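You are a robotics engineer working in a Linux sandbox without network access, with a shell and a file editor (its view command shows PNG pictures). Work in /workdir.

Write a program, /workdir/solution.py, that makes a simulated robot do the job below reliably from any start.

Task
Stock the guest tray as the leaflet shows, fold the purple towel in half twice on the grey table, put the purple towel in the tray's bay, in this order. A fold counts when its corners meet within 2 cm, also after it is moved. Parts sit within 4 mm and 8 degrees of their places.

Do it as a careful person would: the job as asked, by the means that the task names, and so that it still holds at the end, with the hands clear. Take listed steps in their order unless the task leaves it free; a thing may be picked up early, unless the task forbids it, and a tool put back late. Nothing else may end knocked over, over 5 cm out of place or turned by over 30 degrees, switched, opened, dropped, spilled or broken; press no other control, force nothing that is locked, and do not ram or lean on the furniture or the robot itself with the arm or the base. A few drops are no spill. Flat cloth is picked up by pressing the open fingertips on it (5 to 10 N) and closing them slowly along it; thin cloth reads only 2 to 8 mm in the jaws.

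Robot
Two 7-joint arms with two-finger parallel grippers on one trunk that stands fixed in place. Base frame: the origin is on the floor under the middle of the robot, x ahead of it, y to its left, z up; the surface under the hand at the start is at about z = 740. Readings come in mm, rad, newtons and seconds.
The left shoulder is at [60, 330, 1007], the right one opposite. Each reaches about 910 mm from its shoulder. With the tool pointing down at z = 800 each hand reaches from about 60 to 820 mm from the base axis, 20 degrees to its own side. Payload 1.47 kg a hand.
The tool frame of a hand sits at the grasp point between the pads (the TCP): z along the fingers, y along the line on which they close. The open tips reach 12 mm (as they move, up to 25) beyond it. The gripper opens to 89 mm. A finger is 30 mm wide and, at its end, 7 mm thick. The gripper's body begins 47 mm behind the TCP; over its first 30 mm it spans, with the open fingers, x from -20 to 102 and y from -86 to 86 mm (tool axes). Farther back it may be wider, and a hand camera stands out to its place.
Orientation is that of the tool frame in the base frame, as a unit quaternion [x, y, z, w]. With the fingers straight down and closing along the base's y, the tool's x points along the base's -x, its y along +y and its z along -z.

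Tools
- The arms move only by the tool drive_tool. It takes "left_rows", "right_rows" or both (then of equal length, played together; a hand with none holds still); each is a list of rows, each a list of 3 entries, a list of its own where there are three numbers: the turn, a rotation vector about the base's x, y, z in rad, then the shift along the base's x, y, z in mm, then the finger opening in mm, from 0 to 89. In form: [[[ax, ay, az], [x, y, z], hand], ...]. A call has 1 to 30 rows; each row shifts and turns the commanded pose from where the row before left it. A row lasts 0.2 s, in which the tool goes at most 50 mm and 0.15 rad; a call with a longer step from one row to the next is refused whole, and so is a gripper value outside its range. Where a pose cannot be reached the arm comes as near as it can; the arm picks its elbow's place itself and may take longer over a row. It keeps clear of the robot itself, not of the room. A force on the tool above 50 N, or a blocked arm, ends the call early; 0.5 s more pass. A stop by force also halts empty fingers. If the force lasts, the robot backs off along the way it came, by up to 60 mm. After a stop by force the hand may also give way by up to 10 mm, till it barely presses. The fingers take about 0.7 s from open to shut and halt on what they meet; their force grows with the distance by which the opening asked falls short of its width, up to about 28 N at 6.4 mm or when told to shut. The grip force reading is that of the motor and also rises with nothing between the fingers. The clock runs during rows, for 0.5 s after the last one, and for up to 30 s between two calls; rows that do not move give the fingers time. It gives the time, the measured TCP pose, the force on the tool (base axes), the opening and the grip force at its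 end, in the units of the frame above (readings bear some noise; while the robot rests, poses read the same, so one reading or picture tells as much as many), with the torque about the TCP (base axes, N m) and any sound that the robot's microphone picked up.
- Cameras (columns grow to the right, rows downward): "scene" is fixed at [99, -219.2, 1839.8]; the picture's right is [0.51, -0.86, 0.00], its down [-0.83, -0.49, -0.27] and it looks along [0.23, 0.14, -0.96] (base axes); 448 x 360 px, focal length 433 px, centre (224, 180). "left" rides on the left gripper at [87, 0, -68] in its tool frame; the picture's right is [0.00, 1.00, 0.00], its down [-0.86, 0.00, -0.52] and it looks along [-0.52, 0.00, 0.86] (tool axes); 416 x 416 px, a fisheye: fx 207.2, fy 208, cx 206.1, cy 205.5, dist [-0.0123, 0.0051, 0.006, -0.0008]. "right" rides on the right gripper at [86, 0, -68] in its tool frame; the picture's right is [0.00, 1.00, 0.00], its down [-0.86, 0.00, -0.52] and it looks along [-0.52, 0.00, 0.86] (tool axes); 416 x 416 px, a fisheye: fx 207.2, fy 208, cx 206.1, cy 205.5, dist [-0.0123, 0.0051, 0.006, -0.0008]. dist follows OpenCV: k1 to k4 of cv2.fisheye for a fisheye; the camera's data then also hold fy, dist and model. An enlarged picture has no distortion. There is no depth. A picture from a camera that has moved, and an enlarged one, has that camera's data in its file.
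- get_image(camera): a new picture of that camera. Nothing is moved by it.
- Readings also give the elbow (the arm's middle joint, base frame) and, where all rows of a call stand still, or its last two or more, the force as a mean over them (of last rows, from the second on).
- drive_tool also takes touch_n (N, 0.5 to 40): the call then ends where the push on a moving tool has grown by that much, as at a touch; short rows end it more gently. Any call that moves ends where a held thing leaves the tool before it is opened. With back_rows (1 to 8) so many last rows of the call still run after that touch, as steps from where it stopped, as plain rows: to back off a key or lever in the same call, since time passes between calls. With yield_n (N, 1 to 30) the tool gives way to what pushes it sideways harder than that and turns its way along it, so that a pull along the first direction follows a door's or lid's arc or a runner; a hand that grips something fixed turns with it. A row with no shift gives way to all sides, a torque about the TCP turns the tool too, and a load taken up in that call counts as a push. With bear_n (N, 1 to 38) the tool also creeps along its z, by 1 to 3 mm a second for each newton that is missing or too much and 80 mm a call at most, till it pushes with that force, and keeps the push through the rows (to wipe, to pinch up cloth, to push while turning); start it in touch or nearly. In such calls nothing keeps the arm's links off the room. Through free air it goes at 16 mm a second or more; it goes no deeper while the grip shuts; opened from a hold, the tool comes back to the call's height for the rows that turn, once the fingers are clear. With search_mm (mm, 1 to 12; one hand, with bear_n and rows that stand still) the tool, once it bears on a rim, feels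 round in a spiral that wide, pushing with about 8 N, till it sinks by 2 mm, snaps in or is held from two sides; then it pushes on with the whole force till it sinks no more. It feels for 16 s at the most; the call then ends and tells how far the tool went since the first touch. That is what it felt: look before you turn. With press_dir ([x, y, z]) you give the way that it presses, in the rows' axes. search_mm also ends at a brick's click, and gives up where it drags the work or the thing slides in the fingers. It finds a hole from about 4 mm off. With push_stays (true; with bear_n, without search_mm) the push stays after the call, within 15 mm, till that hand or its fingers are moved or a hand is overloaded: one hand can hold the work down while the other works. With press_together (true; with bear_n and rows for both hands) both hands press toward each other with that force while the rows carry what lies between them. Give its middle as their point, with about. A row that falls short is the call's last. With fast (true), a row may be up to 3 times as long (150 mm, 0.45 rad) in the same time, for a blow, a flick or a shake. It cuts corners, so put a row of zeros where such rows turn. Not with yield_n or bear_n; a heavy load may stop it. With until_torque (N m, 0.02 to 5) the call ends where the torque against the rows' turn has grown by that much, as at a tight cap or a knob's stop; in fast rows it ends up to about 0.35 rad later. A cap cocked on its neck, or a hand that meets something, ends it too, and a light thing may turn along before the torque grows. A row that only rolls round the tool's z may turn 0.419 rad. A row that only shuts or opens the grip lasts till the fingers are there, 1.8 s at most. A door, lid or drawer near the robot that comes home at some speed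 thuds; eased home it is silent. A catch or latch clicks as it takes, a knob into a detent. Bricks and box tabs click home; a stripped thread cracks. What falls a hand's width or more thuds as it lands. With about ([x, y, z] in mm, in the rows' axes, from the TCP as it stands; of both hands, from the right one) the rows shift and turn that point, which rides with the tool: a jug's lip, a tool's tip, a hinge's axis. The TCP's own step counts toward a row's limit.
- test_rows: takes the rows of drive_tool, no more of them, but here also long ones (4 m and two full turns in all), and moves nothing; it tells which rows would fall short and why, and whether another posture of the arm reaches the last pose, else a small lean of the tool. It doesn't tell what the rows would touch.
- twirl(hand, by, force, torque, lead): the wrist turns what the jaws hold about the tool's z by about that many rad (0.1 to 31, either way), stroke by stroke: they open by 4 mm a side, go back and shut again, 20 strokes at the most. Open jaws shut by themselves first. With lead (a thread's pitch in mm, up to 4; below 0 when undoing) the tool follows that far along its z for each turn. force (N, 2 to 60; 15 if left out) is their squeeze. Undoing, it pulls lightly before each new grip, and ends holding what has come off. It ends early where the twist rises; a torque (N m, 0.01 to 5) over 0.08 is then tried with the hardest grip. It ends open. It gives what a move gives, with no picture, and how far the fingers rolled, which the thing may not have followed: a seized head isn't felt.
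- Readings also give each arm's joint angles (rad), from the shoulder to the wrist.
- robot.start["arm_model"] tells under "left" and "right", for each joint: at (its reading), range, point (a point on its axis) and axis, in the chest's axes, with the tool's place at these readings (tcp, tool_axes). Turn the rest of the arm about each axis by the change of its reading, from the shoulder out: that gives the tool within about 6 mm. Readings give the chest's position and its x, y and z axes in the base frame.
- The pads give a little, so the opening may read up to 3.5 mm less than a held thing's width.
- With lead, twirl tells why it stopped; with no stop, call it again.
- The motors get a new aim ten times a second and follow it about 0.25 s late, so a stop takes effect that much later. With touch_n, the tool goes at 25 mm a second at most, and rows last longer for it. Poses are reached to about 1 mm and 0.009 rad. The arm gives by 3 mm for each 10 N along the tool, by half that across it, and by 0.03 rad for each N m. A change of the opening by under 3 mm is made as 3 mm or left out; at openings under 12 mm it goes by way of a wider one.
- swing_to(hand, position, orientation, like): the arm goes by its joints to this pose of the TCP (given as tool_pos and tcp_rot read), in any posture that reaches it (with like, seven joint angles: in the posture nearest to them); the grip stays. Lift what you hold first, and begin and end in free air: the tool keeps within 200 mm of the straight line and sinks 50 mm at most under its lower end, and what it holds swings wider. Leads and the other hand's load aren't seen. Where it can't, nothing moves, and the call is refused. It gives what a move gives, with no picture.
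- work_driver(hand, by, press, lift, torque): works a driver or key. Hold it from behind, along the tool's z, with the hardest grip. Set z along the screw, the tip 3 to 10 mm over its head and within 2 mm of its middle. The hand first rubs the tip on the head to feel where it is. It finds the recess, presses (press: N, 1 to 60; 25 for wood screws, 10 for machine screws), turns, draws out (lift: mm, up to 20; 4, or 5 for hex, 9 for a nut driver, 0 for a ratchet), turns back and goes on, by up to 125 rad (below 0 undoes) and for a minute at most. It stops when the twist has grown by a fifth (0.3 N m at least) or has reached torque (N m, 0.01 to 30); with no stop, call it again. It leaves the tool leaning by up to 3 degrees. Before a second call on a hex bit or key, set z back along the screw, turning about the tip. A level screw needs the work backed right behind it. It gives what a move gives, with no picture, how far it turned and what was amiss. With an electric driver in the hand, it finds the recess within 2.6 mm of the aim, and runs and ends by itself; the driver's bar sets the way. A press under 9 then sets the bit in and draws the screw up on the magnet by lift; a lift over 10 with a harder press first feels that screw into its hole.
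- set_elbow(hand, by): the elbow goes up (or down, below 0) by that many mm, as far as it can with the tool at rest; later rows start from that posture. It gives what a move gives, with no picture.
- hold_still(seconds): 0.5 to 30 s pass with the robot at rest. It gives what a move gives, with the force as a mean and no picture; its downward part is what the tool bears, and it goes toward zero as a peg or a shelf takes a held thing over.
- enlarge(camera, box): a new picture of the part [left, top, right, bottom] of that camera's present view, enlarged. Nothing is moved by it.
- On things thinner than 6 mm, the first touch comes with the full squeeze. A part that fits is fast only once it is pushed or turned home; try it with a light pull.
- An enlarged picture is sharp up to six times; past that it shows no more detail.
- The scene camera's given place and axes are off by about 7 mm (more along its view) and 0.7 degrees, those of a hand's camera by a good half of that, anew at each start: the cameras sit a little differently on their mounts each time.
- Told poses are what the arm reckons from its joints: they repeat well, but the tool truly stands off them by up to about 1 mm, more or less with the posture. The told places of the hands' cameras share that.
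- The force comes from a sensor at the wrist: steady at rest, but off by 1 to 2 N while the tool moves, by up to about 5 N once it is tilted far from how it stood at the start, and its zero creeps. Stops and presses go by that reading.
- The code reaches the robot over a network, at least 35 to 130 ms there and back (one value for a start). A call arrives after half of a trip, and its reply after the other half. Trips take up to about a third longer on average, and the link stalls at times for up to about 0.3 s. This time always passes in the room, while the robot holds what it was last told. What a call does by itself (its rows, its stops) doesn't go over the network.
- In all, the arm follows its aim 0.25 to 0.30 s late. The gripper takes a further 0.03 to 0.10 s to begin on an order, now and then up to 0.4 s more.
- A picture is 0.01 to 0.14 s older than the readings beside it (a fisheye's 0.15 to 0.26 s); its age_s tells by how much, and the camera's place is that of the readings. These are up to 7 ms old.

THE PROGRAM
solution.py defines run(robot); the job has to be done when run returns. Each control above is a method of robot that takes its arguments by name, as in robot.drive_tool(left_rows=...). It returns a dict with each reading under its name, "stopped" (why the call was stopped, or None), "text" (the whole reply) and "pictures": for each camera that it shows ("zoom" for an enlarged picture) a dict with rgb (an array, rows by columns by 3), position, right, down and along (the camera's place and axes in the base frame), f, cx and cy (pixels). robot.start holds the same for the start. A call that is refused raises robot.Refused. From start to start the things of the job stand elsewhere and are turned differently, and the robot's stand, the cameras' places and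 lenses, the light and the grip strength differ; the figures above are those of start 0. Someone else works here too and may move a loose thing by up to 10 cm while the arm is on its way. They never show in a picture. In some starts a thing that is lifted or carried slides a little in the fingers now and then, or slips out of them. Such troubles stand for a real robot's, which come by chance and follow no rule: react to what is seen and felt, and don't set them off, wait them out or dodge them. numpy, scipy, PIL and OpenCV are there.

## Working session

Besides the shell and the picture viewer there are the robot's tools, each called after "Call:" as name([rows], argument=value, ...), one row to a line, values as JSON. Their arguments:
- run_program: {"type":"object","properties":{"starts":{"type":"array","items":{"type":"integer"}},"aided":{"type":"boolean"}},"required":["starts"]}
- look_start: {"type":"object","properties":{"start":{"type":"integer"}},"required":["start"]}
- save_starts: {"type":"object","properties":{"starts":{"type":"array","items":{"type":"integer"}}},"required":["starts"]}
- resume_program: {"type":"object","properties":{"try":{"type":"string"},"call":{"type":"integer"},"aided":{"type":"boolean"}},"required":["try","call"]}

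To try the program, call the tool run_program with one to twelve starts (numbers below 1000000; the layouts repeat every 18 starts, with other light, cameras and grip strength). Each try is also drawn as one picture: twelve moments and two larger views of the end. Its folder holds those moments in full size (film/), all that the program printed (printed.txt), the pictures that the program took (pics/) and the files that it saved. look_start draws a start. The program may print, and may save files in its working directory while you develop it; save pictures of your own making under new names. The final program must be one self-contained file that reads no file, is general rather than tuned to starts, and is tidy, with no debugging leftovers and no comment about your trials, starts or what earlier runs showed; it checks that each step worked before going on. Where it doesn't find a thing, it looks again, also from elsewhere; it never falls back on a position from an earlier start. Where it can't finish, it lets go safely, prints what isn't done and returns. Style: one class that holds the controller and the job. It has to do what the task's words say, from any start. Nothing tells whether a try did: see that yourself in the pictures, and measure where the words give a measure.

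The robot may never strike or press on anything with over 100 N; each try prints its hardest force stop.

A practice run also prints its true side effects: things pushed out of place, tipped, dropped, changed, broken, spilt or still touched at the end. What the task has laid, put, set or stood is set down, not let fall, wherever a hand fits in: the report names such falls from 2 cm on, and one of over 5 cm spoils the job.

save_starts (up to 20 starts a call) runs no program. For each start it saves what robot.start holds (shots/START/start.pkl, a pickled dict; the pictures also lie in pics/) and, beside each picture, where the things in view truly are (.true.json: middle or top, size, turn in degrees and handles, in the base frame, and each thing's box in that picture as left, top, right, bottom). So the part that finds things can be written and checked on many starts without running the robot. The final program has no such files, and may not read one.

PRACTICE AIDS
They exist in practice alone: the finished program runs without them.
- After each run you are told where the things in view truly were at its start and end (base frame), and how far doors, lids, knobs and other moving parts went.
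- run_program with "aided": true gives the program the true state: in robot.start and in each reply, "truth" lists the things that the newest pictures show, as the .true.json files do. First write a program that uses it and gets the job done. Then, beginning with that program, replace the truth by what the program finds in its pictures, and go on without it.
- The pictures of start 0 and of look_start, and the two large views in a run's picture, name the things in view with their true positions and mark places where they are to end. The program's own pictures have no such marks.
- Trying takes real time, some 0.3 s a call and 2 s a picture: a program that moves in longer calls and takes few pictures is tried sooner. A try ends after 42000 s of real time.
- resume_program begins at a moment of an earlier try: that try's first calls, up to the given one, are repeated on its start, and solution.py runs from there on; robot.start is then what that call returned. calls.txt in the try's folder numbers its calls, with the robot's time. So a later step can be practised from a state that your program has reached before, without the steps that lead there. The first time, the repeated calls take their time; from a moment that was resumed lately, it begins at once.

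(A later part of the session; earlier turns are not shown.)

Call:
run_program(starts=[2,10,17,3,11,16,12,13,1,15,14,8], aided=true)

```text
start 2: the program ran to its end; ended at 181 s after 90 calls; force stops 0; side effects: none; picture: runs/025_start2/film.png
truly, at the start (base frame, mm): bamboo guest tray middle [414.0, -373.0, 752.0], turned 180.0 degrees; white soap dish middle [302.0, 369.0, 758.0], turned 134.0 degrees; bamboo soap rack middle [401.0, 270.0, 753.0], turned -91.0 degrees; orange guest soap middle [308.0, 262.0, 762.0], turned -1.0 degrees; blue tooth mug middle [412.0, 176.0, 790.0], turned -144.0 degrees; green guest bottle middle [282.0, 205.0, 790.0], turned -107.0 degrees; pink guest bottle middle [285.0, 107.0, 790.0], turned 176.0 degrees; yellow guest bottle middle [333.0, 108.0, 790.0], turned 13.0 degrees; purple towel middle [410.0, -89.0, 743.0], its own corners [[235.0, 36.0, 743.0], [236.0, -212.0, 743.0], [579.0, -209.0, 743.0], [584.0, 32.0, 744.0]], 100% lying open; grey table top [645.0, -70.0, 740.0], turned -90.0 degrees; tray's bay top [468.0, -374.0, 747.0], turned 180.0 degrees; toiletries board middle [353.0, 236.0, 744.0], turned -91.0 degrees; guest tray leaflet middle [712.0, -99.0, 873.0], turned -90.0 degrees
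truly, at the end (base frame, mm): bamboo guest tray middle [414.0, -373.0, 752.0], turned 180.0 degrees; white soap dish middle [302.0, 369.0, 758.0], turned 134.0 degrees; bamboo soap rack middle [401.0, 270.0, 753.0], turned -91.0 degrees; orange guest soap middle [308.0, 262.0, 762.0], turned -1.0 degrees; blue tooth mug middle [412.0, 176.0, 790.0], turned -144.0 degrees; green guest bottle middle [282.0, 205.0, 790.0], turned -107.0 degrees; pink guest bottle middle [285.0, 107.0, 790.0], turned 176.0 degrees; yellow guest bottle middle [333.0, 113.0, 790.0], turned 4.0 degrees; purple towel middle [463.0, -382.0, 766.0], its own corners [[407.0, -447.0, 750.0], [408.0, -443.0, 771.0], [397.0, -455.0, 761.0], [402.0, -453.0, 755.0]], 23% lying open; grey table top [645.0, -70.0, 740.0], turned -90.0 degrees; tray's bay top [468.0, -374.0, 747.0], turned 180.0 degrees; toiletries board middle [353.0, 236.0, 744.0], turned -91.0 degrees

start 10: the program ran to its end; ended at 199 s after 98 calls; force stops 0; side effects: none; picture: runs/025_start10/film.png
truly, at the start (base frame, mm): bamboo guest tray middle [416.0, -436.0, 752.0], turned 75.0 degrees; white soap dish middle [344.0, 412.0, 758.0], turned -80.0 degrees; bamboo soap rack middle [437.0, 260.0, 750.0], turned -82.0 degrees; orange guest soap middle [324.0, 309.0, 762.0], turned -34.0 degrees; blue tooth mug middle [384.0, 145.0, 790.0], turned -79.0 degrees; green guest bottle middle [327.0, 207.0, 790.0], turned 3.0 degrees; pink guest bottle middle [409.0, 363.0, 790.0], turned -84.0 degrees; yellow guest bottle middle [288.0, 143.0, 790.0], turned 59.0 degrees; purple towel middle [436.0, -33.0, 744.0], its own corners [[269.0, 100.0, 743.0], [257.0, -147.0, 743.0], [598.0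, -162.0, 749.0], [613.0, 79.0, 756.0]], 100% lying open; grey table top [645.0, -70.0, 740.0], turned -90.0 degrees; tray's bay top [402.0, -489.0, 747.0], turned 75.0 degrees; guest tray leaflet middle [695.0, -173.0, 873.0], turned -90.0 degrees; toiletries board middle [350.0, 260.0, 744.0], turned -90.0 degrees
truly, at the end (base frame, mm): bamboo guest tray middle [416.0, -436.0, 752.0], turned 75.0 degrees; white soap dish middle [344.0, 412.0, 758.0], turned -80.0 degrees; bamboo soap rack middle [437.0, 260.0, 750.0], turned -82.0 degrees; orange guest soap middle [324.0, 309.0, 762.0], turned -34.0 degrees; blue tooth mug middle [384.0, 145.0, 790.0], turned -79.0 degrees; green guest bottle middle [327.0, 207.0, 790.0], turned 3.0 degrees; pink guest bottle middle [409.0, 363.0, 790.0], turned -84.0 degrees; yellow guest bottle middle [288.0, 143.0, 790.0], turned 59.0 degrees; purple towel middle [386.0, -483.0, 766.0], its own corners [[339.0, -406.0, 750.0], [346.0, -406.0, 771.0], [347.0, -392.0, 760.0], [352.0, -398.0, 754.0]], 23% lying open; grey table top [645.0, -70.0, 740.0], turned -90.0 degrees; tray's bay top [402.0, -489.0, 747.0], turned 75.0 degrees; toiletries board middle [350.0, 260.0, 744.0], turned -90.0 degrees

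start 17: the program ran to its end; ended at 197 s after 97 calls; force stops 0; side effects: none; picture: runs/025_start17/film.png
truly, at the start (base frame, mm): bamboo guest tray middle [460.0, -461.0, 752.0], turned 6.0 degrees; white soap dish middle [328.0, 403.0, 758.0], turned 161.0 degrees; bamboo soap rack middle [476.0, 386.0, 753.0], turned 23.0 degrees; orange guest soap middle [392.0, 319.0, 762.0], turned 168.0 degrees; blue tooth mug middle [471.0, 238.0, 790.0], turned -79.0 degrees; green guest bottle middle [473.0, 168.0, 790.0], turned -174.0 degrees; pink guest bottle middle [319.0, 116.0, 754.0], turned 102.0 degrees; yellow guest bottle middle [413.0, 167.0, 790.0], turned 47.0 degrees; purple towel middle [490.0, -85.0, 743.0], its own corners [[314.0, 37.0, 743.0], [318.0, -211.0, 743.0], [660.0, -202.0, 744.0], [661.0, 38.0, 748.0]], 100% lying open; grey table top [695.0, -70.0, 740.0], turned -90.0 degrees; tray's bay top [406.0, -466.0, 747.0], turned 6.0 degrees; toiletries board middle [416.0, 288.0, 744.0], turned -79.0 degrees; guest tray leaflet middle [760.0, -120.0, 873.0], turned -90.0 degrees
truly, at the end (base frame, mm): bamboo guest tray middle [460.0, -461.0, 752.0], turned 6.0 degrees; white soap dish middle [328.0, 403.0, 758.0], turned 161.0 degrees; bamboo soap rack middle [476.0, 386.0, 753.0], turned 23.0 degrees; orange guest soap middle [392.0, 319.0, 762.0], turned 168.0 degrees; blue tooth mug middle [471.0, 238.0, 790.0], turned -79.0 degrees; green guest bottle middle [473.0, 168.0, 790.0], turned -174.0 degrees; pink guest bottle middle [319.0, 116.0, 754.0], turned 102.0 degrees; yellow guest bottle middle [413.0, 167.0, 790.0], turned 47.0 degrees; purple towel middle [410.0, -451.0, 764.0], its own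 corners [[436.0, -385.0, 750.0], [459.0, -383.0, 783.0], [474.0, -379.0, 761.0], [469.0, -383.0, 750.0]], 23% lying open; grey table top [695.0, -70.0, 740.0], turned -90.0 degrees; tray's bay top [406.0, -466.0, 747.0], turned 6.0 degrees; toiletries board middle [416.0, 288.0, 744.0], turned -79.0 degrees

start 3: the program ran to its end; ended at 243 s after 110 calls; force stops 1, the hardest at 50 N; side effects: none; picture: runs/025_start3/film.png
truly, at the start (base frame, mm): bamboo guest tray middle [410.0, -400.0, 752.0], turned 61.0 degrees; white soap dish middle [412.0, 488.0, 758.0], turned 86.0 degrees; bamboo soap rack middle [403.0, 376.0, 753.0], turned -84.0 degrees; orange guest soap middle [320.0, 336.0, 762.0], turned 154.0 degrees; blue tooth mug middle [410.0, 281.0, 790.0], turned -84.0 degrees; green guest bottle middle [295.0, 434.0, 790.0], turned 158.0 degrees; pink guest bottle middle [343.0, 239.0, 790.0], turned 56.0 degrees; yellow guest bottle middle [440.0, 211.0, 790.0], turned -11.0 degrees; purple towel middle [443.0, 58.0, 744.0], its own corners [[267.0, 177.0, 751.0], [273.0, -70.0, 743.0], [614.0, -57.0, 752.0], [612.0, 184.0, 750.0]], 100% lying open; grey table top [645.0, 30.0, 740.0], turned -90.0 degrees; tray's bay top [383.0, -447.0, 747.0], turned 61.0 degrees; toiletries board middle [359.0, 336.0, 744.0], turned -84.0 degrees; guest tray leaflet middle [710.0, -20.0, 873.0], turned -90.0 degrees
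truly, at the end (base frame, mm): bamboo guest tray middle [410.0, -400.0, 752.0], turned 61.0 degrees; white soap dish middle [412.0, 488.0, 758.0], turned 86.0 degrees; bamboo soap rack middle [403.0, 376.0, 753.0], turned -84.0 degrees; orange guest soap middle [320.0, 336.0, 762.0], turned 154.0 degrees; blue tooth mug middle [410.0, 281.0, 790.0], turned -84.0 degrees; green guest bottle middle [295.0, 434.0, 790.0], turned 158.0 degrees; pink guest bottle middle [343.0, 239.0, 790.0], turned 56.0 degrees; yellow guest bottle middle [440.0, 211.0, 790.0], turned -11.0 degrees; purple towel middle [375.0, -426.0, 772.0], its own corners [[330.0, -382.0, 750.0], [391.0, -324.0, 769.0], [339.0, -365.0, 756.0], [365.0, -355.0, 750.0]], 22% lying open; grey table top [645.0, 30.0, 740.0], turned -90.0 degrees; tray's bay top [383.0, -447.0, 747.0], turned 61.0 degrees; toiletries board middle [359.0, 336.0, 744.0], turned -84.0 degrees

start 11: the program ran to its end; ended at 235 s after 106 calls; force stops 0; side effects: none; picture: runs/025_start11/film.png
truly, at the start (base frame, mm): bamboo guest tray middle [435.0, -423.0, 752.0], turned 92.0 degrees; white soap dish middle [287.0, 382.0, 758.0], turned -88.0 degrees; bamboo soap rack middle [407.0, 295.0, 753.0], turned -86.0 degrees; orange guest soap middle [314.0, 279.0, 762.0], turned 4.0 degrees; blue tooth mug middle [409.0, 200.0, 790.0], turned -86.0 degrees; green guest bottle middle [235.0, 162.0, 754.0], turned -81.0 degrees; pink guest bottle middle [345.0, 157.0, 790.0], turned 177.0 degrees; yellow guest bottle middle [435.0, 383.0, 790.0], turned -37.0 degrees; purple towel middle [452.0, -45.0, 744.0], its own corners [[276.0, 76.0, 743.0], [282.0, -172.0, 743.0], [618.0, -161.0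, 760.0], [618.0, 80.0, 760.0]], 100% lying open; grey table top [645.0, -70.0, 740.0], turned -90.0 degrees; tray's bay top [437.0, -478.0, 747.0], turned 92.0 degrees; toiletries board middle [361.0, 257.0, 744.0], turned -86.0 degrees; guest tray leaflet middle [710.0, -120.0, 873.0], turned -90.0 degrees
truly, at the end (base frame, mm): bamboo guest tray middle [435.0, -423.0, 752.0], turned 92.0 degrees; white soap dish middle [287.0, 382.0, 758.0], turned -88.0 degrees; bamboo soap rack middle [407.0, 295.0, 753.0], turned -86.0 degrees; orange guest soap middle [314.0, 279.0, 762.0], turned 4.0 degrees; blue tooth mug middle [409.0, 200.0, 790.0], turned -86.0 degrees; green guest bottle middle [235.0, 162.0, 754.0], turned -81.0 degrees; pink guest bottle middle [345.0, 157.0, 790.0], turned 177.0 degrees; yellow guest bottle middle [435.0, 383.0, 790.0], turned -37.0 degrees; purple towel middle [430.0, -475.0, 764.0], its own corners [[362.0, -437.0, 750.0], [363.0, -421.0, 784.0], [363.0, -404.0, 769.0], [363.0, -410.0, 753.0]], 24% lying open; grey table top [645.0, -70.0, 740.0], turned -90.0 degrees; tray's bay top [437.0, -478.0, 747.0], turned 92.0 degrees; toiletries board middle [361.0, 257.0, 744.0], turned -86.0 degrees

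start 16: the program ran to its end; ended at 201 s after 97 calls; force stops 0; side effects: none; picture: runs/025_start16/film.png
truly, at the start (base frame, mm): bamboo guest tray middle [412.0, -402.0, 752.0], turned 116.0 degrees; white soap dish middle [299.0, 392.0, 758.0], turned -138.0 degrees; bamboo soap rack middle [440.0, 284.0, 753.0], turned -28.0 degrees; orange guest soap middle [304.0, 282.0, 762.0], turned -100.0 degrees; blue tooth mug middle [427.0, 402.0, 790.0], turned -121.0 degrees; green guest bottle middle [289.0, 112.0, 790.0], turned -73.0 degrees; pink guest bottle middle [342.0, 199.0, 790.0], turned 121.0 degrees; yellow guest bottle middle [395.0, 113.0, 790.0], turned -45.0 degrees; purple towel middle [443.0, -35.0, 743.0], its own corners [[274.0, 96.0, 743.0], [265.0, -152.0, 743.0], [607.0, -162.0, 743.0], [617.0, 79.0, 758.0]], 100% lying open; grey table top [645.0, -70.0, 740.0], turned -90.0 degrees; tray's bay top [436.0, -451.0, 747.0], turned 116.0 degrees; toiletries board middle [372.0, 258.0, 744.0], turned -90.0 degrees; guest tray leaflet middle [710.0, -120.0, 873.0], turned -90.0 degrees
truly, at the end (base frame, mm): bamboo guest tray middle [412.0, -402.0, 752.0], turned 116.0 degrees; white soap dish middle [299.0, 392.0, 758.0], turned -138.0 degrees; bamboo soap rack middle [440.0, 284.0, 753.0], turned -28.0 degrees; orange guest soap middle [304.0, 282.0, 762.0], turned -100.0 degrees; blue tooth mug middle [427.0, 402.0, 790.0], turned -121.0 degrees; green guest bottle middle [247.0, 121.0, 754.0], turned -88.0 degrees; pink guest bottle middle [342.0, 199.0, 790.0], turned 121.0 degrees; yellow guest bottle middle [395.0, 113.0, 790.0], turned -45.0 degrees; purple towel middle [426.0, -450.0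, 765.0], its own corners [[339.0, -437.0, 750.0], [338.0, -425.0, 771.0], [329.0, -420.0, 758.0], [338.0, -432.0, 755.0]], 25% lying open; grey table top [645.0, -70.0, 740.0], turned -90.0 degrees; tray's bay top [436.0, -451.0, 747.0], turned 116.0 degrees; toiletries board middle [372.0, 258.0, 744.0], turned -90.0 degrees

start 12: the program ran to its end; ended at 203 s after 99 calls; force stops 0; side effects: none; picture: runs/025_start12/film.png
truly, at the start (base frame, mm): bamboo guest tray middle [409.0, -391.0, 752.0], turned -85.0 degrees; white soap dish middle [305.0, 396.0, 758.0], turned 70.0 degrees; bamboo soap rack middle [406.0, 278.0, 753.0], turned -92.0 degrees; orange guest soap middle [279.0, 142.0, 762.0], turned -169.0 degrees; blue tooth mug middle [399.0, 184.0, 790.0], turned -92.0 degrees; green guest bottle middle [279.0, 231.0, 790.0], turned -77.0 degrees; pink guest bottle middle [361.0, 118.0, 790.0], turned 56.0 degrees; yellow guest bottle middle [410.0, 435.0, 754.0], turned -5.0 degrees; purple towel middle [439.0, -49.0, 743.0], its own corners [[266.0, 75.0, 743.0], [266.0, -173.0, 743.0], [608.0, -169.0, 743.0], [612.0, 72.0, 749.0]], 100% lying open; grey table top [645.0, -70.0, 740.0], turned -90.0 degrees; tray's bay top [404.0, -337.0, 747.0], turned -85.0 degrees; toiletries board middle [357.0, 245.0, 744.0], turned -92.0 degrees; guest tray leaflet middle [710.0, -120.0, 873.0], turned -90.0 degrees
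truly, at the end (base frame, mm): bamboo guest tray middle [409.0, -391.0, 752.0], turned -85.0 degrees; white soap dish middle [305.0, 396.0, 758.0], turned 70.0 degrees; bamboo soap rack middle [406.0, 278.0, 753.0], turned -92.0 degrees; orange guest soap middle [279.0, 142.0, 762.0], turned -169.0 degrees; blue tooth mug middle [399.0, 184.0, 790.0], turned -92.0 degrees; green guest bottle middle [279.0, 231.0, 790.0], turned -77.0 degrees; pink guest bottle middle [361.0, 118.0, 790.0], turned 56.0 degrees; yellow guest bottle middle [410.0, 435.0, 754.0], turned -5.0 degrees; purple towel middle [415.0, -345.0, 764.0], its own corners [[489.0, -375.0, 750.0], [481.0, -390.0, 783.0], [488.0, -405.0, 760.0], [491.0, -402.0, 752.0]], 23% lying open; grey table top [645.0, -70.0, 740.0], turned -90.0 degrees; tray's bay top [404.0, -337.0, 747.0], turned -85.0 degrees; toiletries board middle [357.0, 245.0, 744.0], turned -92.0 degrees

start 13: the program ran to its end; ended at 208 s after 97 calls; force stops 0; side effects: none; picture: runs/025_start13/film.png
truly, at the start (base frame, mm): bamboo guest tray middle [399.0, -321.0, 752.0], turned 96.0 degrees; white soap dish middle [332.0, 475.0, 758.0], turned 3.0 degrees; bamboo soap rack middle [429.0, 415.0, 753.0], turned -178.0 degrees; orange guest soap middle [266.0, 397.0, 761.0], turned 0.0 degrees; blue tooth mug middle [406.0, 307.0, 790.0], turned -87.0 degrees; green guest bottle middle [488.0, 526.0, 754.0], turned 99.0 degrees; pink guest bottle middle [326.0, 275.0, 790.0], turned 137.0 degrees; yellow guest bottle middle [289.0, 220.0, 790.0], turned 34.0 degrees; purple towel middle [451.0, 50.0, 744.0], its own corners [[276.0, 173.0, 743.0], [279.0, -75.0, 743.0], [617.0, -68.0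, 757.0], [618.0, 173.0, 760.0]], 100% lying open; grey table top [645.0, 30.0, 740.0], turned -90.0 degrees; tray's bay top [405.0, -375.0, 747.0], turned 96.0 degrees; toiletries board middle [358.0, 364.0, 744.0], turned -87.0 degrees; guest tray leaflet middle [710.0, -20.0, 873.0], turned -90.0 degrees
truly, at the end (base frame, mm): bamboo guest tray middle [399.0, -321.0, 752.0], turned 96.0 degrees; white soap dish middle [332.0, 475.0, 758.0], turned 3.0 degrees; bamboo soap rack middle [429.0, 415.0, 753.0], turned -178.0 degrees; orange guest soap middle [266.0, 397.0, 761.0], turned 0.0 degrees; blue tooth mug middle [406.0, 307.0, 790.0], turned -87.0 degrees; green guest bottle middle [488.0, 526.0, 754.0], turned 99.0 degrees; pink guest bottle middle [326.0, 275.0, 790.0], turned 137.0 degrees; yellow guest bottle middle [289.0, 220.0, 790.0], turned 34.0 degrees; purple towel middle [394.0, -374.0, 764.0], its own corners [[322.0, -314.0, 750.0], [328.0, -321.0, 774.0], [324.0, -307.0, 759.0], [327.0, -309.0, 753.0]], 24% lying open; grey table top [645.0, 30.0, 740.0], turned -90.0 degrees; tray's bay top [405.0, -375.0, 747.0], turned 96.0 degrees; toiletries board middle [358.0, 364.0, 744.0], turned -87.0 degrees

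start 1: the program ran to its end; ended at 203 s after 96 calls; force stops 0; side effects: none; picture: runs/025_start1/film.png
truly, at the start (base frame, mm): bamboo guest tray middle [473.0, -526.0, 752.0], turned 17.0 degrees; white soap dish middle [354.0, 349.0, 758.0], turned 50.0 degrees; bamboo soap rack middle [444.0, 246.0, 753.0], turned -93.0 degrees; orange guest soap middle [375.0, 219.0, 762.0], turned -3.0 degrees; blue tooth mug middle [401.0, 135.0, 790.0], turned -139.0 degrees; green guest bottle middle [319.0, 114.0, 790.0], turned 174.0 degrees; pink guest bottle middle [359.0, 66.0, 790.0], turned 172.0 degrees; yellow guest bottle middle [480.0, 401.0, 754.0], turned -3.0 degrees; purple towel middle [492.0, -101.0, 743.0], its own corners [[322.0, 28.0, 743.0], [315.0, -220.0, 743.0], [658.0, -226.0, 743.0], [666.0, 15.0, 756.0]], 100% lying open; grey table top [695.0, -120.0, 740.0], turned -90.0 degrees; tray's bay top [421.0, -542.0, 747.0], turned 17.0 degrees; toiletries board middle [395.0, 214.0, 744.0], turned -93.0 degrees; guest tray leaflet middle [760.0, -170.0, 873.0], turned -90.0 degrees
truly, at the end (base frame, mm): bamboo guest tray middle [473.0, -526.0, 752.0], turned 17.0 degrees; white soap dish middle [354.0, 349.0, 758.0], turned 50.0 degrees; bamboo soap rack middle [444.0, 246.0, 753.0], turned -93.0 degrees; orange guest soap middle [375.0, 219.0, 762.0], turned -3.0 degrees; blue tooth mug middle [401.0, 135.0, 790.0], turned -139.0 degrees; green guest bottle middle [319.0, 114.0, 790.0], turned 174.0 degrees; pink guest bottle middle [359.0, 66.0, 790.0], turned 172.0 degrees; yellow guest bottle middle [480.0, 401.0, 754.0], turned -3.0 degrees; purple towel middle [422.0, -532.0, 764.0], its own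 corners [[443.0, -460.0, 750.0], [458.0, -454.0, 782.0], [473.0, -449.0, 761.0], [471.0, -453.0, 750.0]], 23% lying open; grey table top [695.0, -120.0, 740.0], turned -90.0 degrees; tray's bay top [421.0, -542.0, 747.0], turned 17.0 degrees; toiletries board middle [395.0, 214.0, 744.0], turned -93.0 degrees

start 15: the program ran to its end; ended at 206 s after 105 calls; force stops 0; side effects: none; picture: runs/025_start15/film.png
truly, at the start (base frame, mm): bamboo guest tray middle [405.0, -239.0, 752.0], turned -104.0 degrees; white soap dish middle [342.0, 504.0, 758.0], turned -149.0 degrees; bamboo soap rack middle [441.0, 434.0, 753.0], turned -74.0 degrees; orange guest soap middle [316.0, 405.0, 762.0], turned -2.0 degrees; blue tooth mug middle [387.0, 331.0, 790.0], turned 90.0 degrees; green guest bottle middle [324.0, 317.0, 790.0], turned -95.0 degrees; pink guest bottle middle [283.0, 254.0, 790.0], turned 4.0 degrees; yellow guest bottle middle [379.0, 185.0, 754.0], turned 177.0 degrees; purple towel middle [446.0, 14.0, 746.0], its own corners [[268.0, 132.0, 743.0], [287.0, -113.0, 756.0], [614.0, -101.0, 753.0], [613.0, 140.0, 753.0]], 97% lying open; grey table top [645.0, 30.0, 740.0], turned -90.0 degrees; tray's bay top [418.0, -187.0, 747.0], turned -104.0 degrees; toiletries board middle [360.0, 378.0, 744.0], turned -92.0 degrees; guest tray leaflet middle [710.0, -20.0, 873.0], turned -90.0 degrees
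truly, at the end (base frame, mm): bamboo guest tray middle [405.0, -239.0, 752.0], turned -104.0 degrees; white soap dish middle [336.0, 526.0, 758.0], turned -149.0 degrees; bamboo soap rack middle [436.0, 456.0, 753.0], turned -74.0 degrees; orange guest soap middle [311.0, 427.0, 762.0], turned -2.0 degrees; blue tooth mug middle [382.0, 354.0, 790.0], turned 90.0 degrees; green guest bottle middle [319.0, 339.0, 790.0], turned -95.0 degrees; pink guest bottle middle [278.0, 276.0, 790.0], turned 4.0 degrees; yellow guest bottle middle [353.0, 206.0, 754.0], turned -17.0 degrees; purple towel middle [417.0, -182.0, 765.0], its own corners [[467.0, -267.0, 750.0], [463.0, -257.0, 770.0], [454.0, -265.0, 764.0], [448.0, -264.0, 755.0]], 23% lying open; grey table top [645.0, 30.0, 740.0], turned -90.0 degrees; tray's bay top [418.0, -186.0, 747.0], turned -104.0 degrees; toiletries board middle [355.0, 401.0, 744.0], turned -92.0 degrees

start 14: the program ran to its end; ended at 210 s after 99 calls; force stops 0; side effects: none; picture: runs/025_start14/film.png
truly, at the start (base frame, mm): bamboo guest tray middle [429.0, -344.0, 752.0], turned -104.0 degrees; white soap dish middle [301.0, 403.0, 758.0], turned -65.0 degrees; bamboo soap rack middle [439.0, 322.0, 750.0], turned -93.0 degrees; orange guest soap middle [351.0, 281.0, 762.0], turned 32.0 degrees; blue tooth mug middle [395.0, 200.0, 790.0], turned -90.0 degrees; green guest bottle middle [335.0, 204.0, 790.0], turned -14.0 degrees; pink guest bottle middle [381.0, 125.0, 790.0], turned -70.0 degrees; yellow guest bottle middle [482.0, 122.0, 754.0], turned 90.0 degrees; purple towel middle [438.0, -35.0, 743.0], its own corners [[271.0, 98.0, 743.0], [259.0, -150.0, 743.0], [602.0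, -163.0, 743.0], [616.0, 77.0, 753.0]], 100% lying open; grey table top [645.0, -70.0, 740.0], turned -90.0 degrees; tray's bay top [442.0, -291.0, 747.0], turned -104.0 degrees; toiletries board middle [350.0, 260.0, 744.0], turned -90.0 degrees; guest tray leaflet middle [711.0, -104.0, 873.0], turned -90.0 degrees
truly, at the end (base frame, mm): bamboo guest tray middle [429.0, -343.0, 752.0], turned -104.0 degrees; white soap dish middle [301.0, 403.0, 758.0], turned -65.0 degrees; bamboo soap rack middle [439.0, 322.0, 750.0], turned -93.0 degrees; orange guest soap middle [351.0, 281.0, 762.0], turned 32.0 degrees; blue tooth mug middle [395.0, 200.0, 790.0], turned -90.0 degrees; green guest bottle middle [335.0, 204.0, 790.0], turned -14.0 degrees; pink guest bottle middle [381.0, 125.0, 790.0], turned -70.0 degrees; yellow guest bottle middle [482.0, 122.0, 754.0], turned 90.0 degrees; purple towel middle [454.0, -298.0, 765.0], its own corners [[524.0, -348.0, 750.0], [498.0, -363.0, 778.0], [508.0, -376.0, 756.0], [517.0, -361.0, 754.0]], 23% lying open; grey table top [645.0, -70.0, 740.0], turned -90.0 degrees; tray's bay top [442.0, -291.0, 747.0], turned -104.0 degrees; toiletries board middle [350.0, 260.0, 744.0], turned -90.0 degrees

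start 8: the program ran to its end; ended at 197 s after 97 calls; force stops 0; side effects: none; picture: runs/025_start8/film.png
truly, at the start (base frame, mm): bamboo guest tray middle [472.0, -346.0, 752.0], turned 112.0 degrees; white soap dish middle [387.0, 452.0, 758.0], turned -107.0 degrees; bamboo soap rack middle [448.0, 345.0, 753.0], turned -90.0 degrees; orange guest soap middle [307.0, 332.0, 760.0], turned -1.0 degrees; blue tooth mug middle [445.0, 250.0, 790.0], turned -90.0 degrees; green guest bottle middle [531.0, 173.0, 754.0], turned 92.0 degrees; pink guest bottle middle [362.0, 268.0, 790.0], turned -133.0 degrees; yellow guest bottle middle [440.0, 180.0, 790.0], turned 0.0 degrees; purple towel middle [499.0, -6.0, 744.0], its own corners [[326.0, 119.0, 743.0], [325.0, -129.0, 743.0], [665.0, -127.0, 754.0], [668.0, 114.0, 760.0]], 100% lying open; grey table top [695.0, -20.0, 740.0], turned -90.0 degrees; tray's bay top [492.0, -397.0, 747.0], turned 112.0 degrees; toiletries board middle [400.0, 310.0, 744.0], turned -90.0 degrees; guest tray leaflet middle [760.0, -70.0, 873.0], turned -90.0 degrees
truly, at the end (base frame, mm): bamboo guest tray middle [472.0, -346.0, 752.0], turned 112.0 degrees; white soap dish middle [387.0, 452.0, 758.0], turned -107.0 degrees; bamboo soap rack middle [448.0, 345.0, 753.0], turned -90.0 degrees; orange guest soap middle [307.0, 332.0, 760.0], turned -1.0 degrees; blue tooth mug middle [445.0, 250.0, 790.0], turned -90.0 degrees; green guest bottle middle [531.0, 173.0, 754.0], turned 92.0 degrees; pink guest bottle middle [362.0, 268.0, 790.0], turned -133.0 degrees; yellow guest bottle middle [440.0, 180.0, 790.0], turned 0.0 degrees; purple towel middle [485.0, -397.0, 764.0], its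 own corners [[400.0, -396.0, 750.0], [398.0, -372.0, 771.0], [389.0, -358.0, 755.0], [393.0, -359.0, 750.0]], 24% lying open; grey table top [695.0, -20.0, 740.0], turned -90.0 degrees; tray's bay top [492.0, -397.0, 747.0], turned 112.0 degrees; toiletries board middle [400.0, 310.0, 744.0], turned -90.0 degrees
```

```bash
cd /workdir; for n in 2 10 17 3 11 16 12 13 1 15 14 8; do echo "== $n $(head -1 runs/025_start$n/out.txt | cut -c30-)"; grep -E "HALF|SPREAD|chosen|TROUBLE|stop:|  lay|  lift|test:| tray " runs/025_start$n/out.txt | grep -v pic12 | sed -E 's/pic[0-9]+ towel \[[^]]*\] //; s/c0 err \[[^]]*\]//; s/\| mid.*//; s/ +/ /g' | cut -c1-150; done
```

```text
== 2 'carry': {}}
 yaw -2 r0.96 size [142.6 252.4] HALF left [ 0. 9. 10.] right [-10. 13. 10.] top 20
 yaw -0 r0.94 size [170.1 128.5] 0, 0, 3 -1, 9, 8 1, 16,13 8, 8,27 top 36 SPREAD 16 at [241. 32.] -1deg
 chosen (-1, 0.55) [-1. -1. -0.5 -0.4]
 lift w16 tips 0 52 10 | 52 83 3 | 63 83 8 | 67 83 13 | 55 72 31 
 lift w16 tips 15 53 33 | 57 84 3 | 72 82 5 | 78 83 10 | 73 72 19 
 lift w16 tips 33 51 66 | 44 82 5 | 61 82 4 | 66 86 7 | 87 69 39 
 lift w16 tips 42 52 128 | 50 82 67 | 65 82 65 | 71 86 69 | 96 69 102 
 pic27 tray [ 414.6 -372.1 740. ] yaw 180 r0.66 err [0.6 0.9] tilt 0/0 yaw -0.3
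 lay w15 tips -14 45 134 | -2 72 67 | 10 74 68 | 17 76 70 | 38 57 103 
 lay w15 tips -14 45 87 | -5 73 21 | 7 75 21 | 15 77 23 | 37 57 56 
 lay w15 tips -24 47 67 | 0 73 10 | 9 75 10 | 24 76 12 | 29 59 37 
 lay w15 tips -40 50 45 | 0 72 10 | 20 75 20 | 28 76 24 | 20 61 42 
 lay w15 tips -57 52 23 | 6 73 10 | 11 79 15 | 16 81 21 | 2 67 35 
 yaw -10 r0.85 size [129.9 157.4] 0, 0,10 -6, 4,15 -9, 9,21 4, 0,31 top 53 SPREAD 16 at [ 407. -447.] 84deg BAY mid [-48. 10. 26.] c0 [ 7. 75. 10.] tu
== 10 'carry': {}}
 yaw 0 r0.95 size [143.5 256.1] HALF left [ 7. 12. 9.] right [-8. 13. 9.] top 19
 yaw 3 r0.92 size [171.8 131.4] 0, 0, 3 6, 10, 7 2, 11,15 6, 2,26 top 38 SPREAD 13 at [229. 20.] 2deg
 chosen (-1, 0.55) [-1.5 -1.2 inf inf]
 lift w15 tips -2 53 8 | 64 82 3 | 75 75 7 | 75 81 14 | 59 79 29 
 lift w14 tips 13 54 34 | 77 80 3 | 88 72 6 | 89 79 13 | 78 76 26 
 lift w14 tips 31 53 63 | 79 83 3 | 86 76 3 | 88 82 10 | 84 79 29 
 lift w14 tips 41 53 128 | 44 88 18 | 61 76 50 | 67 84 60 | 90 80 91 
 pic29 tray [ 416.8 -438.4 740. ] yaw 75 r0.65 err [ 0.8 -2.4] tilt 0/0 yaw -0.2
 lay w14 tips -14 47 135 | -1 80 26 | 11 68 58 | 17 74 67 | 35 66 97 
 lay w14 tips -14 46 87 | 14 76 10 | 19 66 12 | 21 73 19 | 39 65 50 
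 lay w14 tips -23 48 67 | 14 76 10 | 22 66 10 | 29 71 10 | 30 65 32 
 lay w14 tips -40 50 46 | 14 76 10 | 22 66 10 | 29 71 12 | 23 66 27 
 lay w14 tips -56 52 23 | 12 78 10 | 20 68 14 | 25 72 19 | 9 69 34 
 yaw -35 r0.84 size [156.6 131.2] 0, 0,10 7, 13,14 0, 16,20 6, 3,31 top 57 SPREAD 16 at [ 339. -406.] -29deg BAY mid [-51. 18. 26.] c0 [11. 84. 10.] t
== 17 'carry': {}}
 yaw -1 r0.97 size [141.4 252.9] HALF left [4. 7. 9.] right [-6. 9. 9.] top 17
 yaw 1 r0.93 size [173.8 130.3] 0, 0, 3 3, 6, 8 2, 11,15 6, 0,27 top 37 SPREAD 12 at [284. 35.] 0deg
 chosen (-1, 0.3) [0.2 1.2 2.3 3.3]
 lift w15 tips -2 53 12 | 58 79 3 | 65 75 8 | 69 76 14 | 52 73 33 
 lift w14 tips 12 55 35 | 69 81 3 | 76 77 7 | 81 78 15 | 71 76 23 
 lift w14 tips 31 52 68 | 66 82 3 | 72 77 3 | 77 79 6 | 77 74 26 
 lift w14 tips 41 53 131 | 52 82 54 | 59 76 57 | 66 81 60 | 79 75 85 
 pic29 tray [ 460.9 -461. 740. ] yaw 6 r0.63 err [ 0.9 -0. ] tilt 0/0 yaw -0.3
 lay w14 tips -14 47 134 | -18 76 49 | -5 72 57 | 5 76 61 | 19 71 86 
 lay w14 tips -13 47 87 | -22 78 10 | 4 73 11 | 13 76 14 | 23 71 40 
 lay w14 tips -24 48 67 | -22 77 10 | 3 74 10 | 27 76 10 | 27 72 36 
 lay w14 tips -40 51 45 | -21 77 10 | 3 74 9 | 27 78 20 | 16 74 49 
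 lay w14 tips -57 54 23 | -22 77 9 | 12 75 10 | 16 79 20 | -2 73 45 
 yaw -6 r0.89 size [127.4 155.5] 0, 0,10 -2, 32,10 -6, 37,21 -2, 22,43 top 51 SPREAD 38 at [ 436. -385.] -91deg BAY mid [-50. 15. 24.] c0 [-17. 78. 10
== 3 'carry': {'reach': 73}}
 yaw -0 r0.96 size [144. 252.1] HALF left [ 6. 10. 9.] right [-5. 14. 10.] top 17
 yaw 1 r0.92 size [175.5 128.7] 0, 0, 3 5, 9, 7 3, 8,13 6, 2,26 top 38 SPREAD 11 at [229. 100.] 1deg
 chosen (-1, 0.55) [-1.5 -1.3 inf inf]
 stop: stopped in row 13 (right hand): the force on the tool passed its limit
 !! TROUBLE RuntimeError('stopped in row 13 (right hand): the force on the tool passed its limit at 50 N (the readings are from after the stop); the c
 stop: stopped in row 2 (right hand): the force on the tool changed by as muc
 yaw -14 r0.75 size [144.6 165.2] 0, 0,-39 -7, 0,-16 -10, 12,-6 -16, 5, 4 top 31 SPREAD 17 at [202. 89.] -17deg
 yaw -20 r0.78 size [177.3 131.2] 0, 0,-39 -7, 0,-16 -10, 12,-6 -16, 5, 4 top 31 SPREAD 17 at [202. 89.] -17deg
 chosen (-1, 0.3) [-0.5 0.4 inf inf]
 lift w85 tips -30 56 3 | 43 68 -39 | 41 75 -16 | 54 79 -5 | 46 85 4 
 lift w8 tips -14 57 29 | 40 65 -44 | 40 73 -23 | 49 78 -15 | 34 87 3 
 lift w8 tips 3 56 58 | 35 81 -38 | 39 78 -20 | 41 84 -10 | 40 88 15 
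 lift w8 tips 13 55 123 | 9 84 -12 | 29 79 -9 | 15 82 44 | 48 86 78 
 !! TROUBLE RuntimeError('the towel is not between the fingers')
 stop: stopped in row 13 (right hand): the force on the tool changed by as mu
 yaw 35 r0.79 size [137.2 155.7] 0, 0,10 9, 43,10 -3, 18,16 10, 83,29 top 78 SPREAD 84 at [ 330. -382.] -40deg BAY mid [-40. 18. 32.] c0 [-23. 79. 10.
== 11 'carry': {'reach': 73}}
 pic15 tray [ 435.8 -422.5 740. ] yaw 92 r0.71 err [0.8 0.5] tilt 0/0 yaw 0.1
 yaw 0 r0.98 size [140.1 250.1] HALF left [5. 9. 9.] right [-6. 12. 10.] top 17
 yaw 0 r0.92 size [172.4 130. ] 0, 0, 3 4, 8, 7 8, 15,12 11, 7,27 top 36 SPREAD 18 at [230. 43.] 1deg
 chosen (-1, 0.3) [-1.3 -1.2 inf inf]
 lift w16 tips 5 53 9 | 51 87 3 | 60 83 8 | 66 80 15 | 52 77 30 
 lift w15 tips 20 53 34 | 62 86 3 | 73 81 5 | 81 78 11 | 70 76 22 
 lift w15 tips 39 52 64 | 55 85 5 | 65 81 6 | 72 80 9 | 79 76 34 
 lift w15 tips 49 53 128 | 51 81 63 | 68 81 69 | 77 81 73 | 90 77 99 
 pic32 tray [ 435.8 -423.9 740. ] yaw 92 r0.69 err [ 0.8 -0.9] tilt 0/0 yaw 0.2
 lay w15 tips -13 47 123 | -9 76 57 | 5 75 62 | 14 73 66 | 29 66 92 
 lay w15 tips -12 46 80 | -7 76 14 | 7 74 19 | 17 72 23 | 29 66 49 
 lay w15 tips -21 48 62 | -7 75 10 | 5 75 10 | 26 72 15 | 28 67 42 
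 lay w15 tips -35 49 43 | -8 74 10 | 8 73 10 | 28 71 24 | 18 68 40 
 lay w15 tips -49 52 22 | -13 74 9 | 12 73 23 | 12 73 43 | -6 71 47 
 yaw -11 r0.85 size [162.3 131.3] 0, 0,10 -1, 26,13 -1, 32,29 0, 16,44 top 48 SPREAD 33 at [ 362. -437.] -5deg BAY mid [-51. 8. 24.] c0 [-10. 74. 10.]
== 16 'carry': {'reach': 73}}
 yaw -1 r0.96 size [143.3 252.5] HALF left [5. 9. 9.] right [-5. 11. 12.] top 16
 yaw 0 r0.92 size [180. 126.] 0, 0, 3 5, 8, 5 8, 25, 7 7, 20,22 top 36 SPREAD 27 at [232. 55.] 0deg
 chosen (-1, 0.3) [-1.4 -1.3 0.3 0.4]
 lift w17 tips 7 58 10 | 46 88 3 | 54 83 7 | 68 81 10 | 55 79 33 
 lift w16 tips 22 58 34 | 47 88 3 | 58 83 3 | 76 83 3 | 74 80 17 
 lift w16 tips 41 57 66 | 48 84 15 | 56 82 18 | 66 84 9 | 79 78 28 
 lift w16 tips 51 58 130 | 59 85 80 | 66 83 82 | 76 86 73 | 90 80 93 
 pic29 tray [ 411.9 -402.3 740. ] yaw 117 r0.64 err [-0.1 -0.3] tilt 0/0 yaw 0.6
 lay w16 tips -13 50 124 | -4 77 71 | 2 75 74 | 12 77 65 | 25 68 84 
 lay w16 tips -12 50 80 | -4 76 27 | 2 75 30 | 11 77 22 | 26 66 40 
 lay w16 tips -19 51 62 | -10 77 10 | -4 76 13 | 8 78 10 | 18 69 23 
 lay w16 tips -35 53 43 | -7 78 10 | 3 76 11 | 19 78 10 | 17 70 24 
 lay w16 tips -48 55 22 | -5 78 10 | 0 78 15 | 14 81 19 | 2 73 39 
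 yaw 19 r0.86 size [168.3 128.3] 0, 0,10 0, 5,15 -2, 19,18 3, 11,31 top 51 SPREAD 20 at [ 339. -437.] 22deg BAY mid [-49. 9. 25.] c0 [ 2. 81. 10.] tur
== 12 'carry': {'leans': (0.2, 0.4)}}
 yaw -1 r0.97 size [142.1 250.5] HALF left [4. 9. 9.] right [-6. 13. 12.] top 17
 yaw -1 r0.92 size [172.2 128.6] 0, 0, 3 2, 9, 7 7, 14,12 8, 5,27 top 33 SPREAD 16 at [234. 64.] -1deg
 chosen (1, 0.4) [-0.8 -0.8 inf inf]
 lift w47 tips -19 54 8 | 49 87 3 | 58 85 8 | 62 80 12 | 52 79 28 
 lift w16 tips -4 54 35 | 47 89 3 | 57 86 7 | 62 82 12 | 55 81 24 
 lift w16 tips 15 54 63 | 46 91 3 | 55 88 4 | 61 85 5 | 61 82 23 
 lift w16 tips 24 55 128 | 26 90 58 | 36 88 58 | 44 87 60 | 57 83 80 
 pic29 tray [ 407.3 -390.2 740. ] yaw -85 r0.74 err [-1.7 0.8] tilt 0/0 yaw 0.2
 lay w14 tips -14 46 135 | -8 85 57 | 7 83 67 | 19 81 71 | 34 71 100 
 lay w14 tips -14 46 86 | -7 86 10 | 9 83 19 | 18 81 22 | 37 71 54 
 lay w14 tips -24 49 68 | -7 86 10 | 16 83 11 | 27 79 14 | 33 71 44 
 lay w14 tips -41 51 45 | -7 84 10 | 17 80 10 | 29 78 18 | 18 73 44 
 lay w14 tips -56 54 23 | -12 83 10 | 14 84 15 | 17 79 24 | -1 72 45 
 yaw -6 r0.85 size [157.2 128. ] 0, 0,10 -1, 27,12 1, 29,20 8, 14,43 top 52 SPREAD 30 at [ 489. -375.] 182deg BAY mid [-44. 12. 24.] c0 [-8. 83. 10.] 
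== 13 'carry': {'leans': (0.2, 0.4)}}
 yaw 0 r0.97 size [143. 250.3] HALF left [5. 7. 9.] right [-6. 10. 9.] top 16
 yaw 1 r0.93 size [174.5 128.9] 0, 0, 3 4, 7, 8 4, 13,14 7, 2,27 top 37 SPREAD 15 at [227. 110.] 1deg
 chosen (-1, 0.4) [-1.7 -1.6 inf inf]
 lift w14 tips -2 54 11 | 61 78 3 | 67 73 8 | 73 74 13 | 53 72 31 
 lift w14 tips 11 55 35 | 71 79 3 | 78 74 7 | 84 74 13 | 72 72 23 
 lift w14 tips 31 55 67 | 68 83 3 | 74 77 4 | 81 77 6 | 79 73 27 
 lift w14 tips 40 53 131 | 55 85 55 | 64 76 60 | 72 77 61 | 83 72 87 
 pic29 tray [ 398.2 -321.5 740. ] yaw 97 r0.65 err [-0.8 -0.5] tilt 0/0 yaw 0.8
 lay w14 tips -14 47 135 | -1 80 58 | 8 70 62 | 16 69 63 | 27 61 88 
 lay w14 tips -14 48 87 | 3 79 11 | 10 70 15 | 19 69 17 | 28 61 42 
 lay w14 tips -23 49 67 | 5 79 10 | 15 69 10 | 28 68 12 | 33 61 41 
 lay w14 tips -40 51 45 | 5 78 10 | 25 67 14 | 28 67 19 | 17 66 45 
 lay w14 tips -57 55 23 | 13 73 10 | 17 68 13 | 20 68 19 | 3 66 35 
 yaw -7 r0.89 size [155.8 127.1] 0, 0,10 4, 5,13 1, 7,19 6, -6,34 top 49 SPREAD 15 at [ 322. -314.] -6deg BAY mid [-52. 10. 24.] c0 [16. 75. 10.] turn
== 1 'carry': {'leans': (0.2, 0.4)}}
 yaw -0 r0.96 size [144. 254.1] HALF left [ 7. 10. 9.] right [-4. 13. 9.] top 17
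 yaw 0 r0.94 size [172.7 130.4] 0, 0, 3 5, 9, 7 7, 11,13 8, 1,26 top 37 SPREAD 14 at [279. -44.] 0deg
 chosen (-1, 0.3) [-0.4 -0.3 1.2 1.3]
 lift w15 tips -3 53 10 | 57 87 3 | 67 82 7 | 68 80 13 | 53 76 32 
 lift w14 tips 12 54 35 | 69 86 3 | 79 79 7 | 81 79 13 | 73 77 23 
 lift w14 tips 30 54 66 | 64 90 3 | 72 83 3 | 78 83 6 | 76 81 25 
 lift w14 tips 40 53 130 | 41 85 48 | 50 80 56 | 57 83 59 | 72 80 81 
 pic29 tray [ 472.9 -525.9 740. ] yaw 17 r0.67 err [-0.1 0.1] tilt 0/0 yaw 0.2
 lay w14 tips -14 47 134 | -19 78 49 | 4 75 61 | 12 79 66 | 28 72 91 
 lay w14 tips -15 47 87 | -17 75 10 | 10 74 16 | 18 77 21 | 31 70 48 
 lay w14 tips -23 48 68 | -16 71 10 | 12 72 10 | 27 72 10 | 34 68 40 
 lay w14 tips -41 51 45 | -16 71 10 | 11 71 10 | 27 71 15 | 21 70 45 
 lay w14 tips -57 53 23 | -12 72 10 | 16 70 10 | 19 74 22 | 1 72 44 
 yaw 0 r0.87 size [130.3 158.2] 0, 0,10 -2, 28,10 -6, 31,21 -3, 15,42 top 52 SPREAD 32 at [ 443. -460.] -81deg BAY mid [-50. 9. 24.] c0 [-9. 72. 10.] 
== 15 'carry': {'s': 43}}
 yaw 3 r0.89 size [152.5 239.6] HALF left [ 3. 3. 16.] right [ 0. 12. 8.] top 38
 stop: stopped in row 4 (right hand): the held thing left the tool; the comma
 !! TROUBLE RuntimeError('stopped in row 4 (right hand): the held thing left the tool; the commanded pose is now the measured one')
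 yaw 5 r0.84 size [168.2 128.1] 0, 0, 3 2, 4, 8 3, 7,16 -3, -5,23 top 61 SPREAD 14 at [265. 241.] -2deg
 yaw 4 r0.82 size [167.9 127.2] 0, 0, 3 2, 4, 8 3, 7,16 -3, -5,23 top 61 SPREAD 14 at [265. 241.] -2deg
 test: right hand would fall short: row 7, 8 (row 7: joint 3, 7 at its end (1 is at the shoulder); short by 50.0 mm and 0.017 rad; another posture of 
 chosen (-1, 0.55) [-3. -2.4 -1.9 -1.3]
 lift w16 tips 0 40 9 | 60 63 3 | 65 61 8 | 68 59 15 | 55 65 28 
 lift w16 tips 16 40 34 | 67 64 3 | 70 60 7 | 79 59 14 | 74 63 20 
 lift w16 tips 34 41 64 | 70 69 3 | 70 59 7 | 79 56 13 | 81 63 33 
 lift w16 tips 43 41 130 | 71 77 65 | 78 55 66 | 81 56 77 | 95 62 105 
 pic31 tray [ 405.6 -239.2 740. ] yaw -103 r0.66 err [ 0.6 -0.2] tilt 0/0 yaw 0.8
 lay w14 tips -16 33 134 | 1 65 58 | 18 43 63 | 25 46 75 | 32 49 98 
 lay w14 tips -16 34 87 | 0 64 11 | 12 43 14 | 23 47 26 | 31 49 50 
 lay w14 tips -26 35 67 | 8 66 10 | 20 43 10 | 25 46 15 | 23 51 31 
 lay w14 tips -42 38 45 | 13 65 10 | 25 42 13 | 27 45 21 | 17 53 27 
 lay w14 tips -60 40 23 | 12 65 10 | 14 46 15 | 15 50 25 | 2 56 31 
 yaw -29 r0.84 size [166.5 123.5] 0, 0,10 18, 6,15 12, 4,24 8, -6,30 top 56 SPREAD 19 at [ 467. -267.] 152deg BAY mid [-58. -2. 25.] c0 [13. 66. 10.] 
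== 14 'carry': {'s': 43}}
 yaw -2 r0.96 size [141.9 251.8] HALF left [ 2. 6. 11.] right [-7. 10. 9.] top 19
 yaw -2 r0.91 size [168.1 133.3] 0, 0, 3 0, 5, 9 3, 7,15 7, -6,28 top 37 SPREAD 15 at [236. 84.] -1deg
 chosen (1, 0.3) [-0.9 -0.8 0.2 0.3]
 lift w15 tips -4 40 11 | 61 84 3 | 67 84 9 | 67 80 14 | 55 73 30 
 lift w14 tips 11 41 34 | 68 88 3 | 76 86 8 | 79 82 14 | 71 76 23 
 lift w14 tips 29 40 67 | 63 93 6 | 70 88 4 | 74 85 7 | 78 78 30 
 lift w14 tips 40 40 131 | 43 97 62 | 57 89 60 | 65 89 66 | 82 79 90 
 pic29 tray [ 429. -343.5 740. ] yaw -104 r0.77 err [-0. 0.5] tilt 0/0 yaw 0.3
 lay w14 tips -17 34 135 | -18 94 63 | -1 86 62 | 8 87 73 | 23 68 94 
 lay w14 tips -15 34 86 | -16 93 14 | 3 84 12 | 13 85 23 | 25 68 45 
 lay w14 tips -26 35 68 | -26 93 10 | -11 89 10 | 15 83 13 | 25 65 34 
 lay w14 tips -41 38 44 | -25 94 10 | -11 91 10 | 10 88 10 | 13 72 23 
 lay w14 tips -60 40 23 | -25 93 10 | -11 90 13 | 13 81 20 | -4 67 45 
 yaw -14 r0.90 size [153.8 124.7] 0, 0,10 3, 14,14 9, 30,16 22, 20,38 top 51 SPREAD 32 at [ 524. -348.] 167deg BAY mid [-50. 14. 25.] c0 [-18. 93. 10.
== 8 'carry': {'s': 43}}
 yaw -1 r0.97 size [141.6 251.1] HALF left [ 1. 7. 10.] right [-8. 9. 9.] top 19
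 yaw -1 r0.91 size [171.3 131.6] 0, 0, 3 0, 6, 9 0, 9,17 8, -3,28 top 36 SPREAD 15 at [283. 112.] -0deg
 chosen (-1, 0.55) [-2.3 -2. inf inf]
 lift w16 tips -2 42 9 | 61 85 3 | 67 84 9 | 69 84 17 | 53 77 31 
 lift w15 tips 13 43 33 | 72 85 3 | 79 84 8 | 83 85 16 | 72 78 24 
 lift w15 tips 30 40 64 | 66 90 4 | 72 87 6 | 77 89 11 | 76 82 34 
 lift w15 tips 41 42 129 | 47 94 59 | 60 87 60 | 69 91 67 | 82 84 93 
 pic29 tray [ 472.6 -347.3 740. ] yaw 112 r0.69 err [ 0.6 -1.3] tilt 0/0 yaw 0.3
 lay w15 tips -15 35 135 | -6 87 65 | 5 77 65 | 14 79 71 | 30 70 97 
 lay w15 tips -16 35 87 | -4 87 18 | 7 76 18 | 18 79 25 | 29 69 50 
 lay w15 tips -26 37 67 | -19 88 10 | 6 76 10 | 26 75 13 | 32 65 43 
 lay w15 tips -41 39 46 | -19 88 10 | 7 75 10 | 28 77 21 | 20 67 55 
 lay w15 tips -59 42 22 | -20 86 10 | 14 80 10 | 18 82 18 | 0 75 38 
 yaw 14 r0.88 size [163.6 126.6] 0, 0,10 5, 37,10 2, 39,15 6, 23,31 top 50 SPREAD 40 at [ 400. -396.] 19deg BAY mid [-51. 7. 24.] c0 [-18. 86. 10.] tu
```

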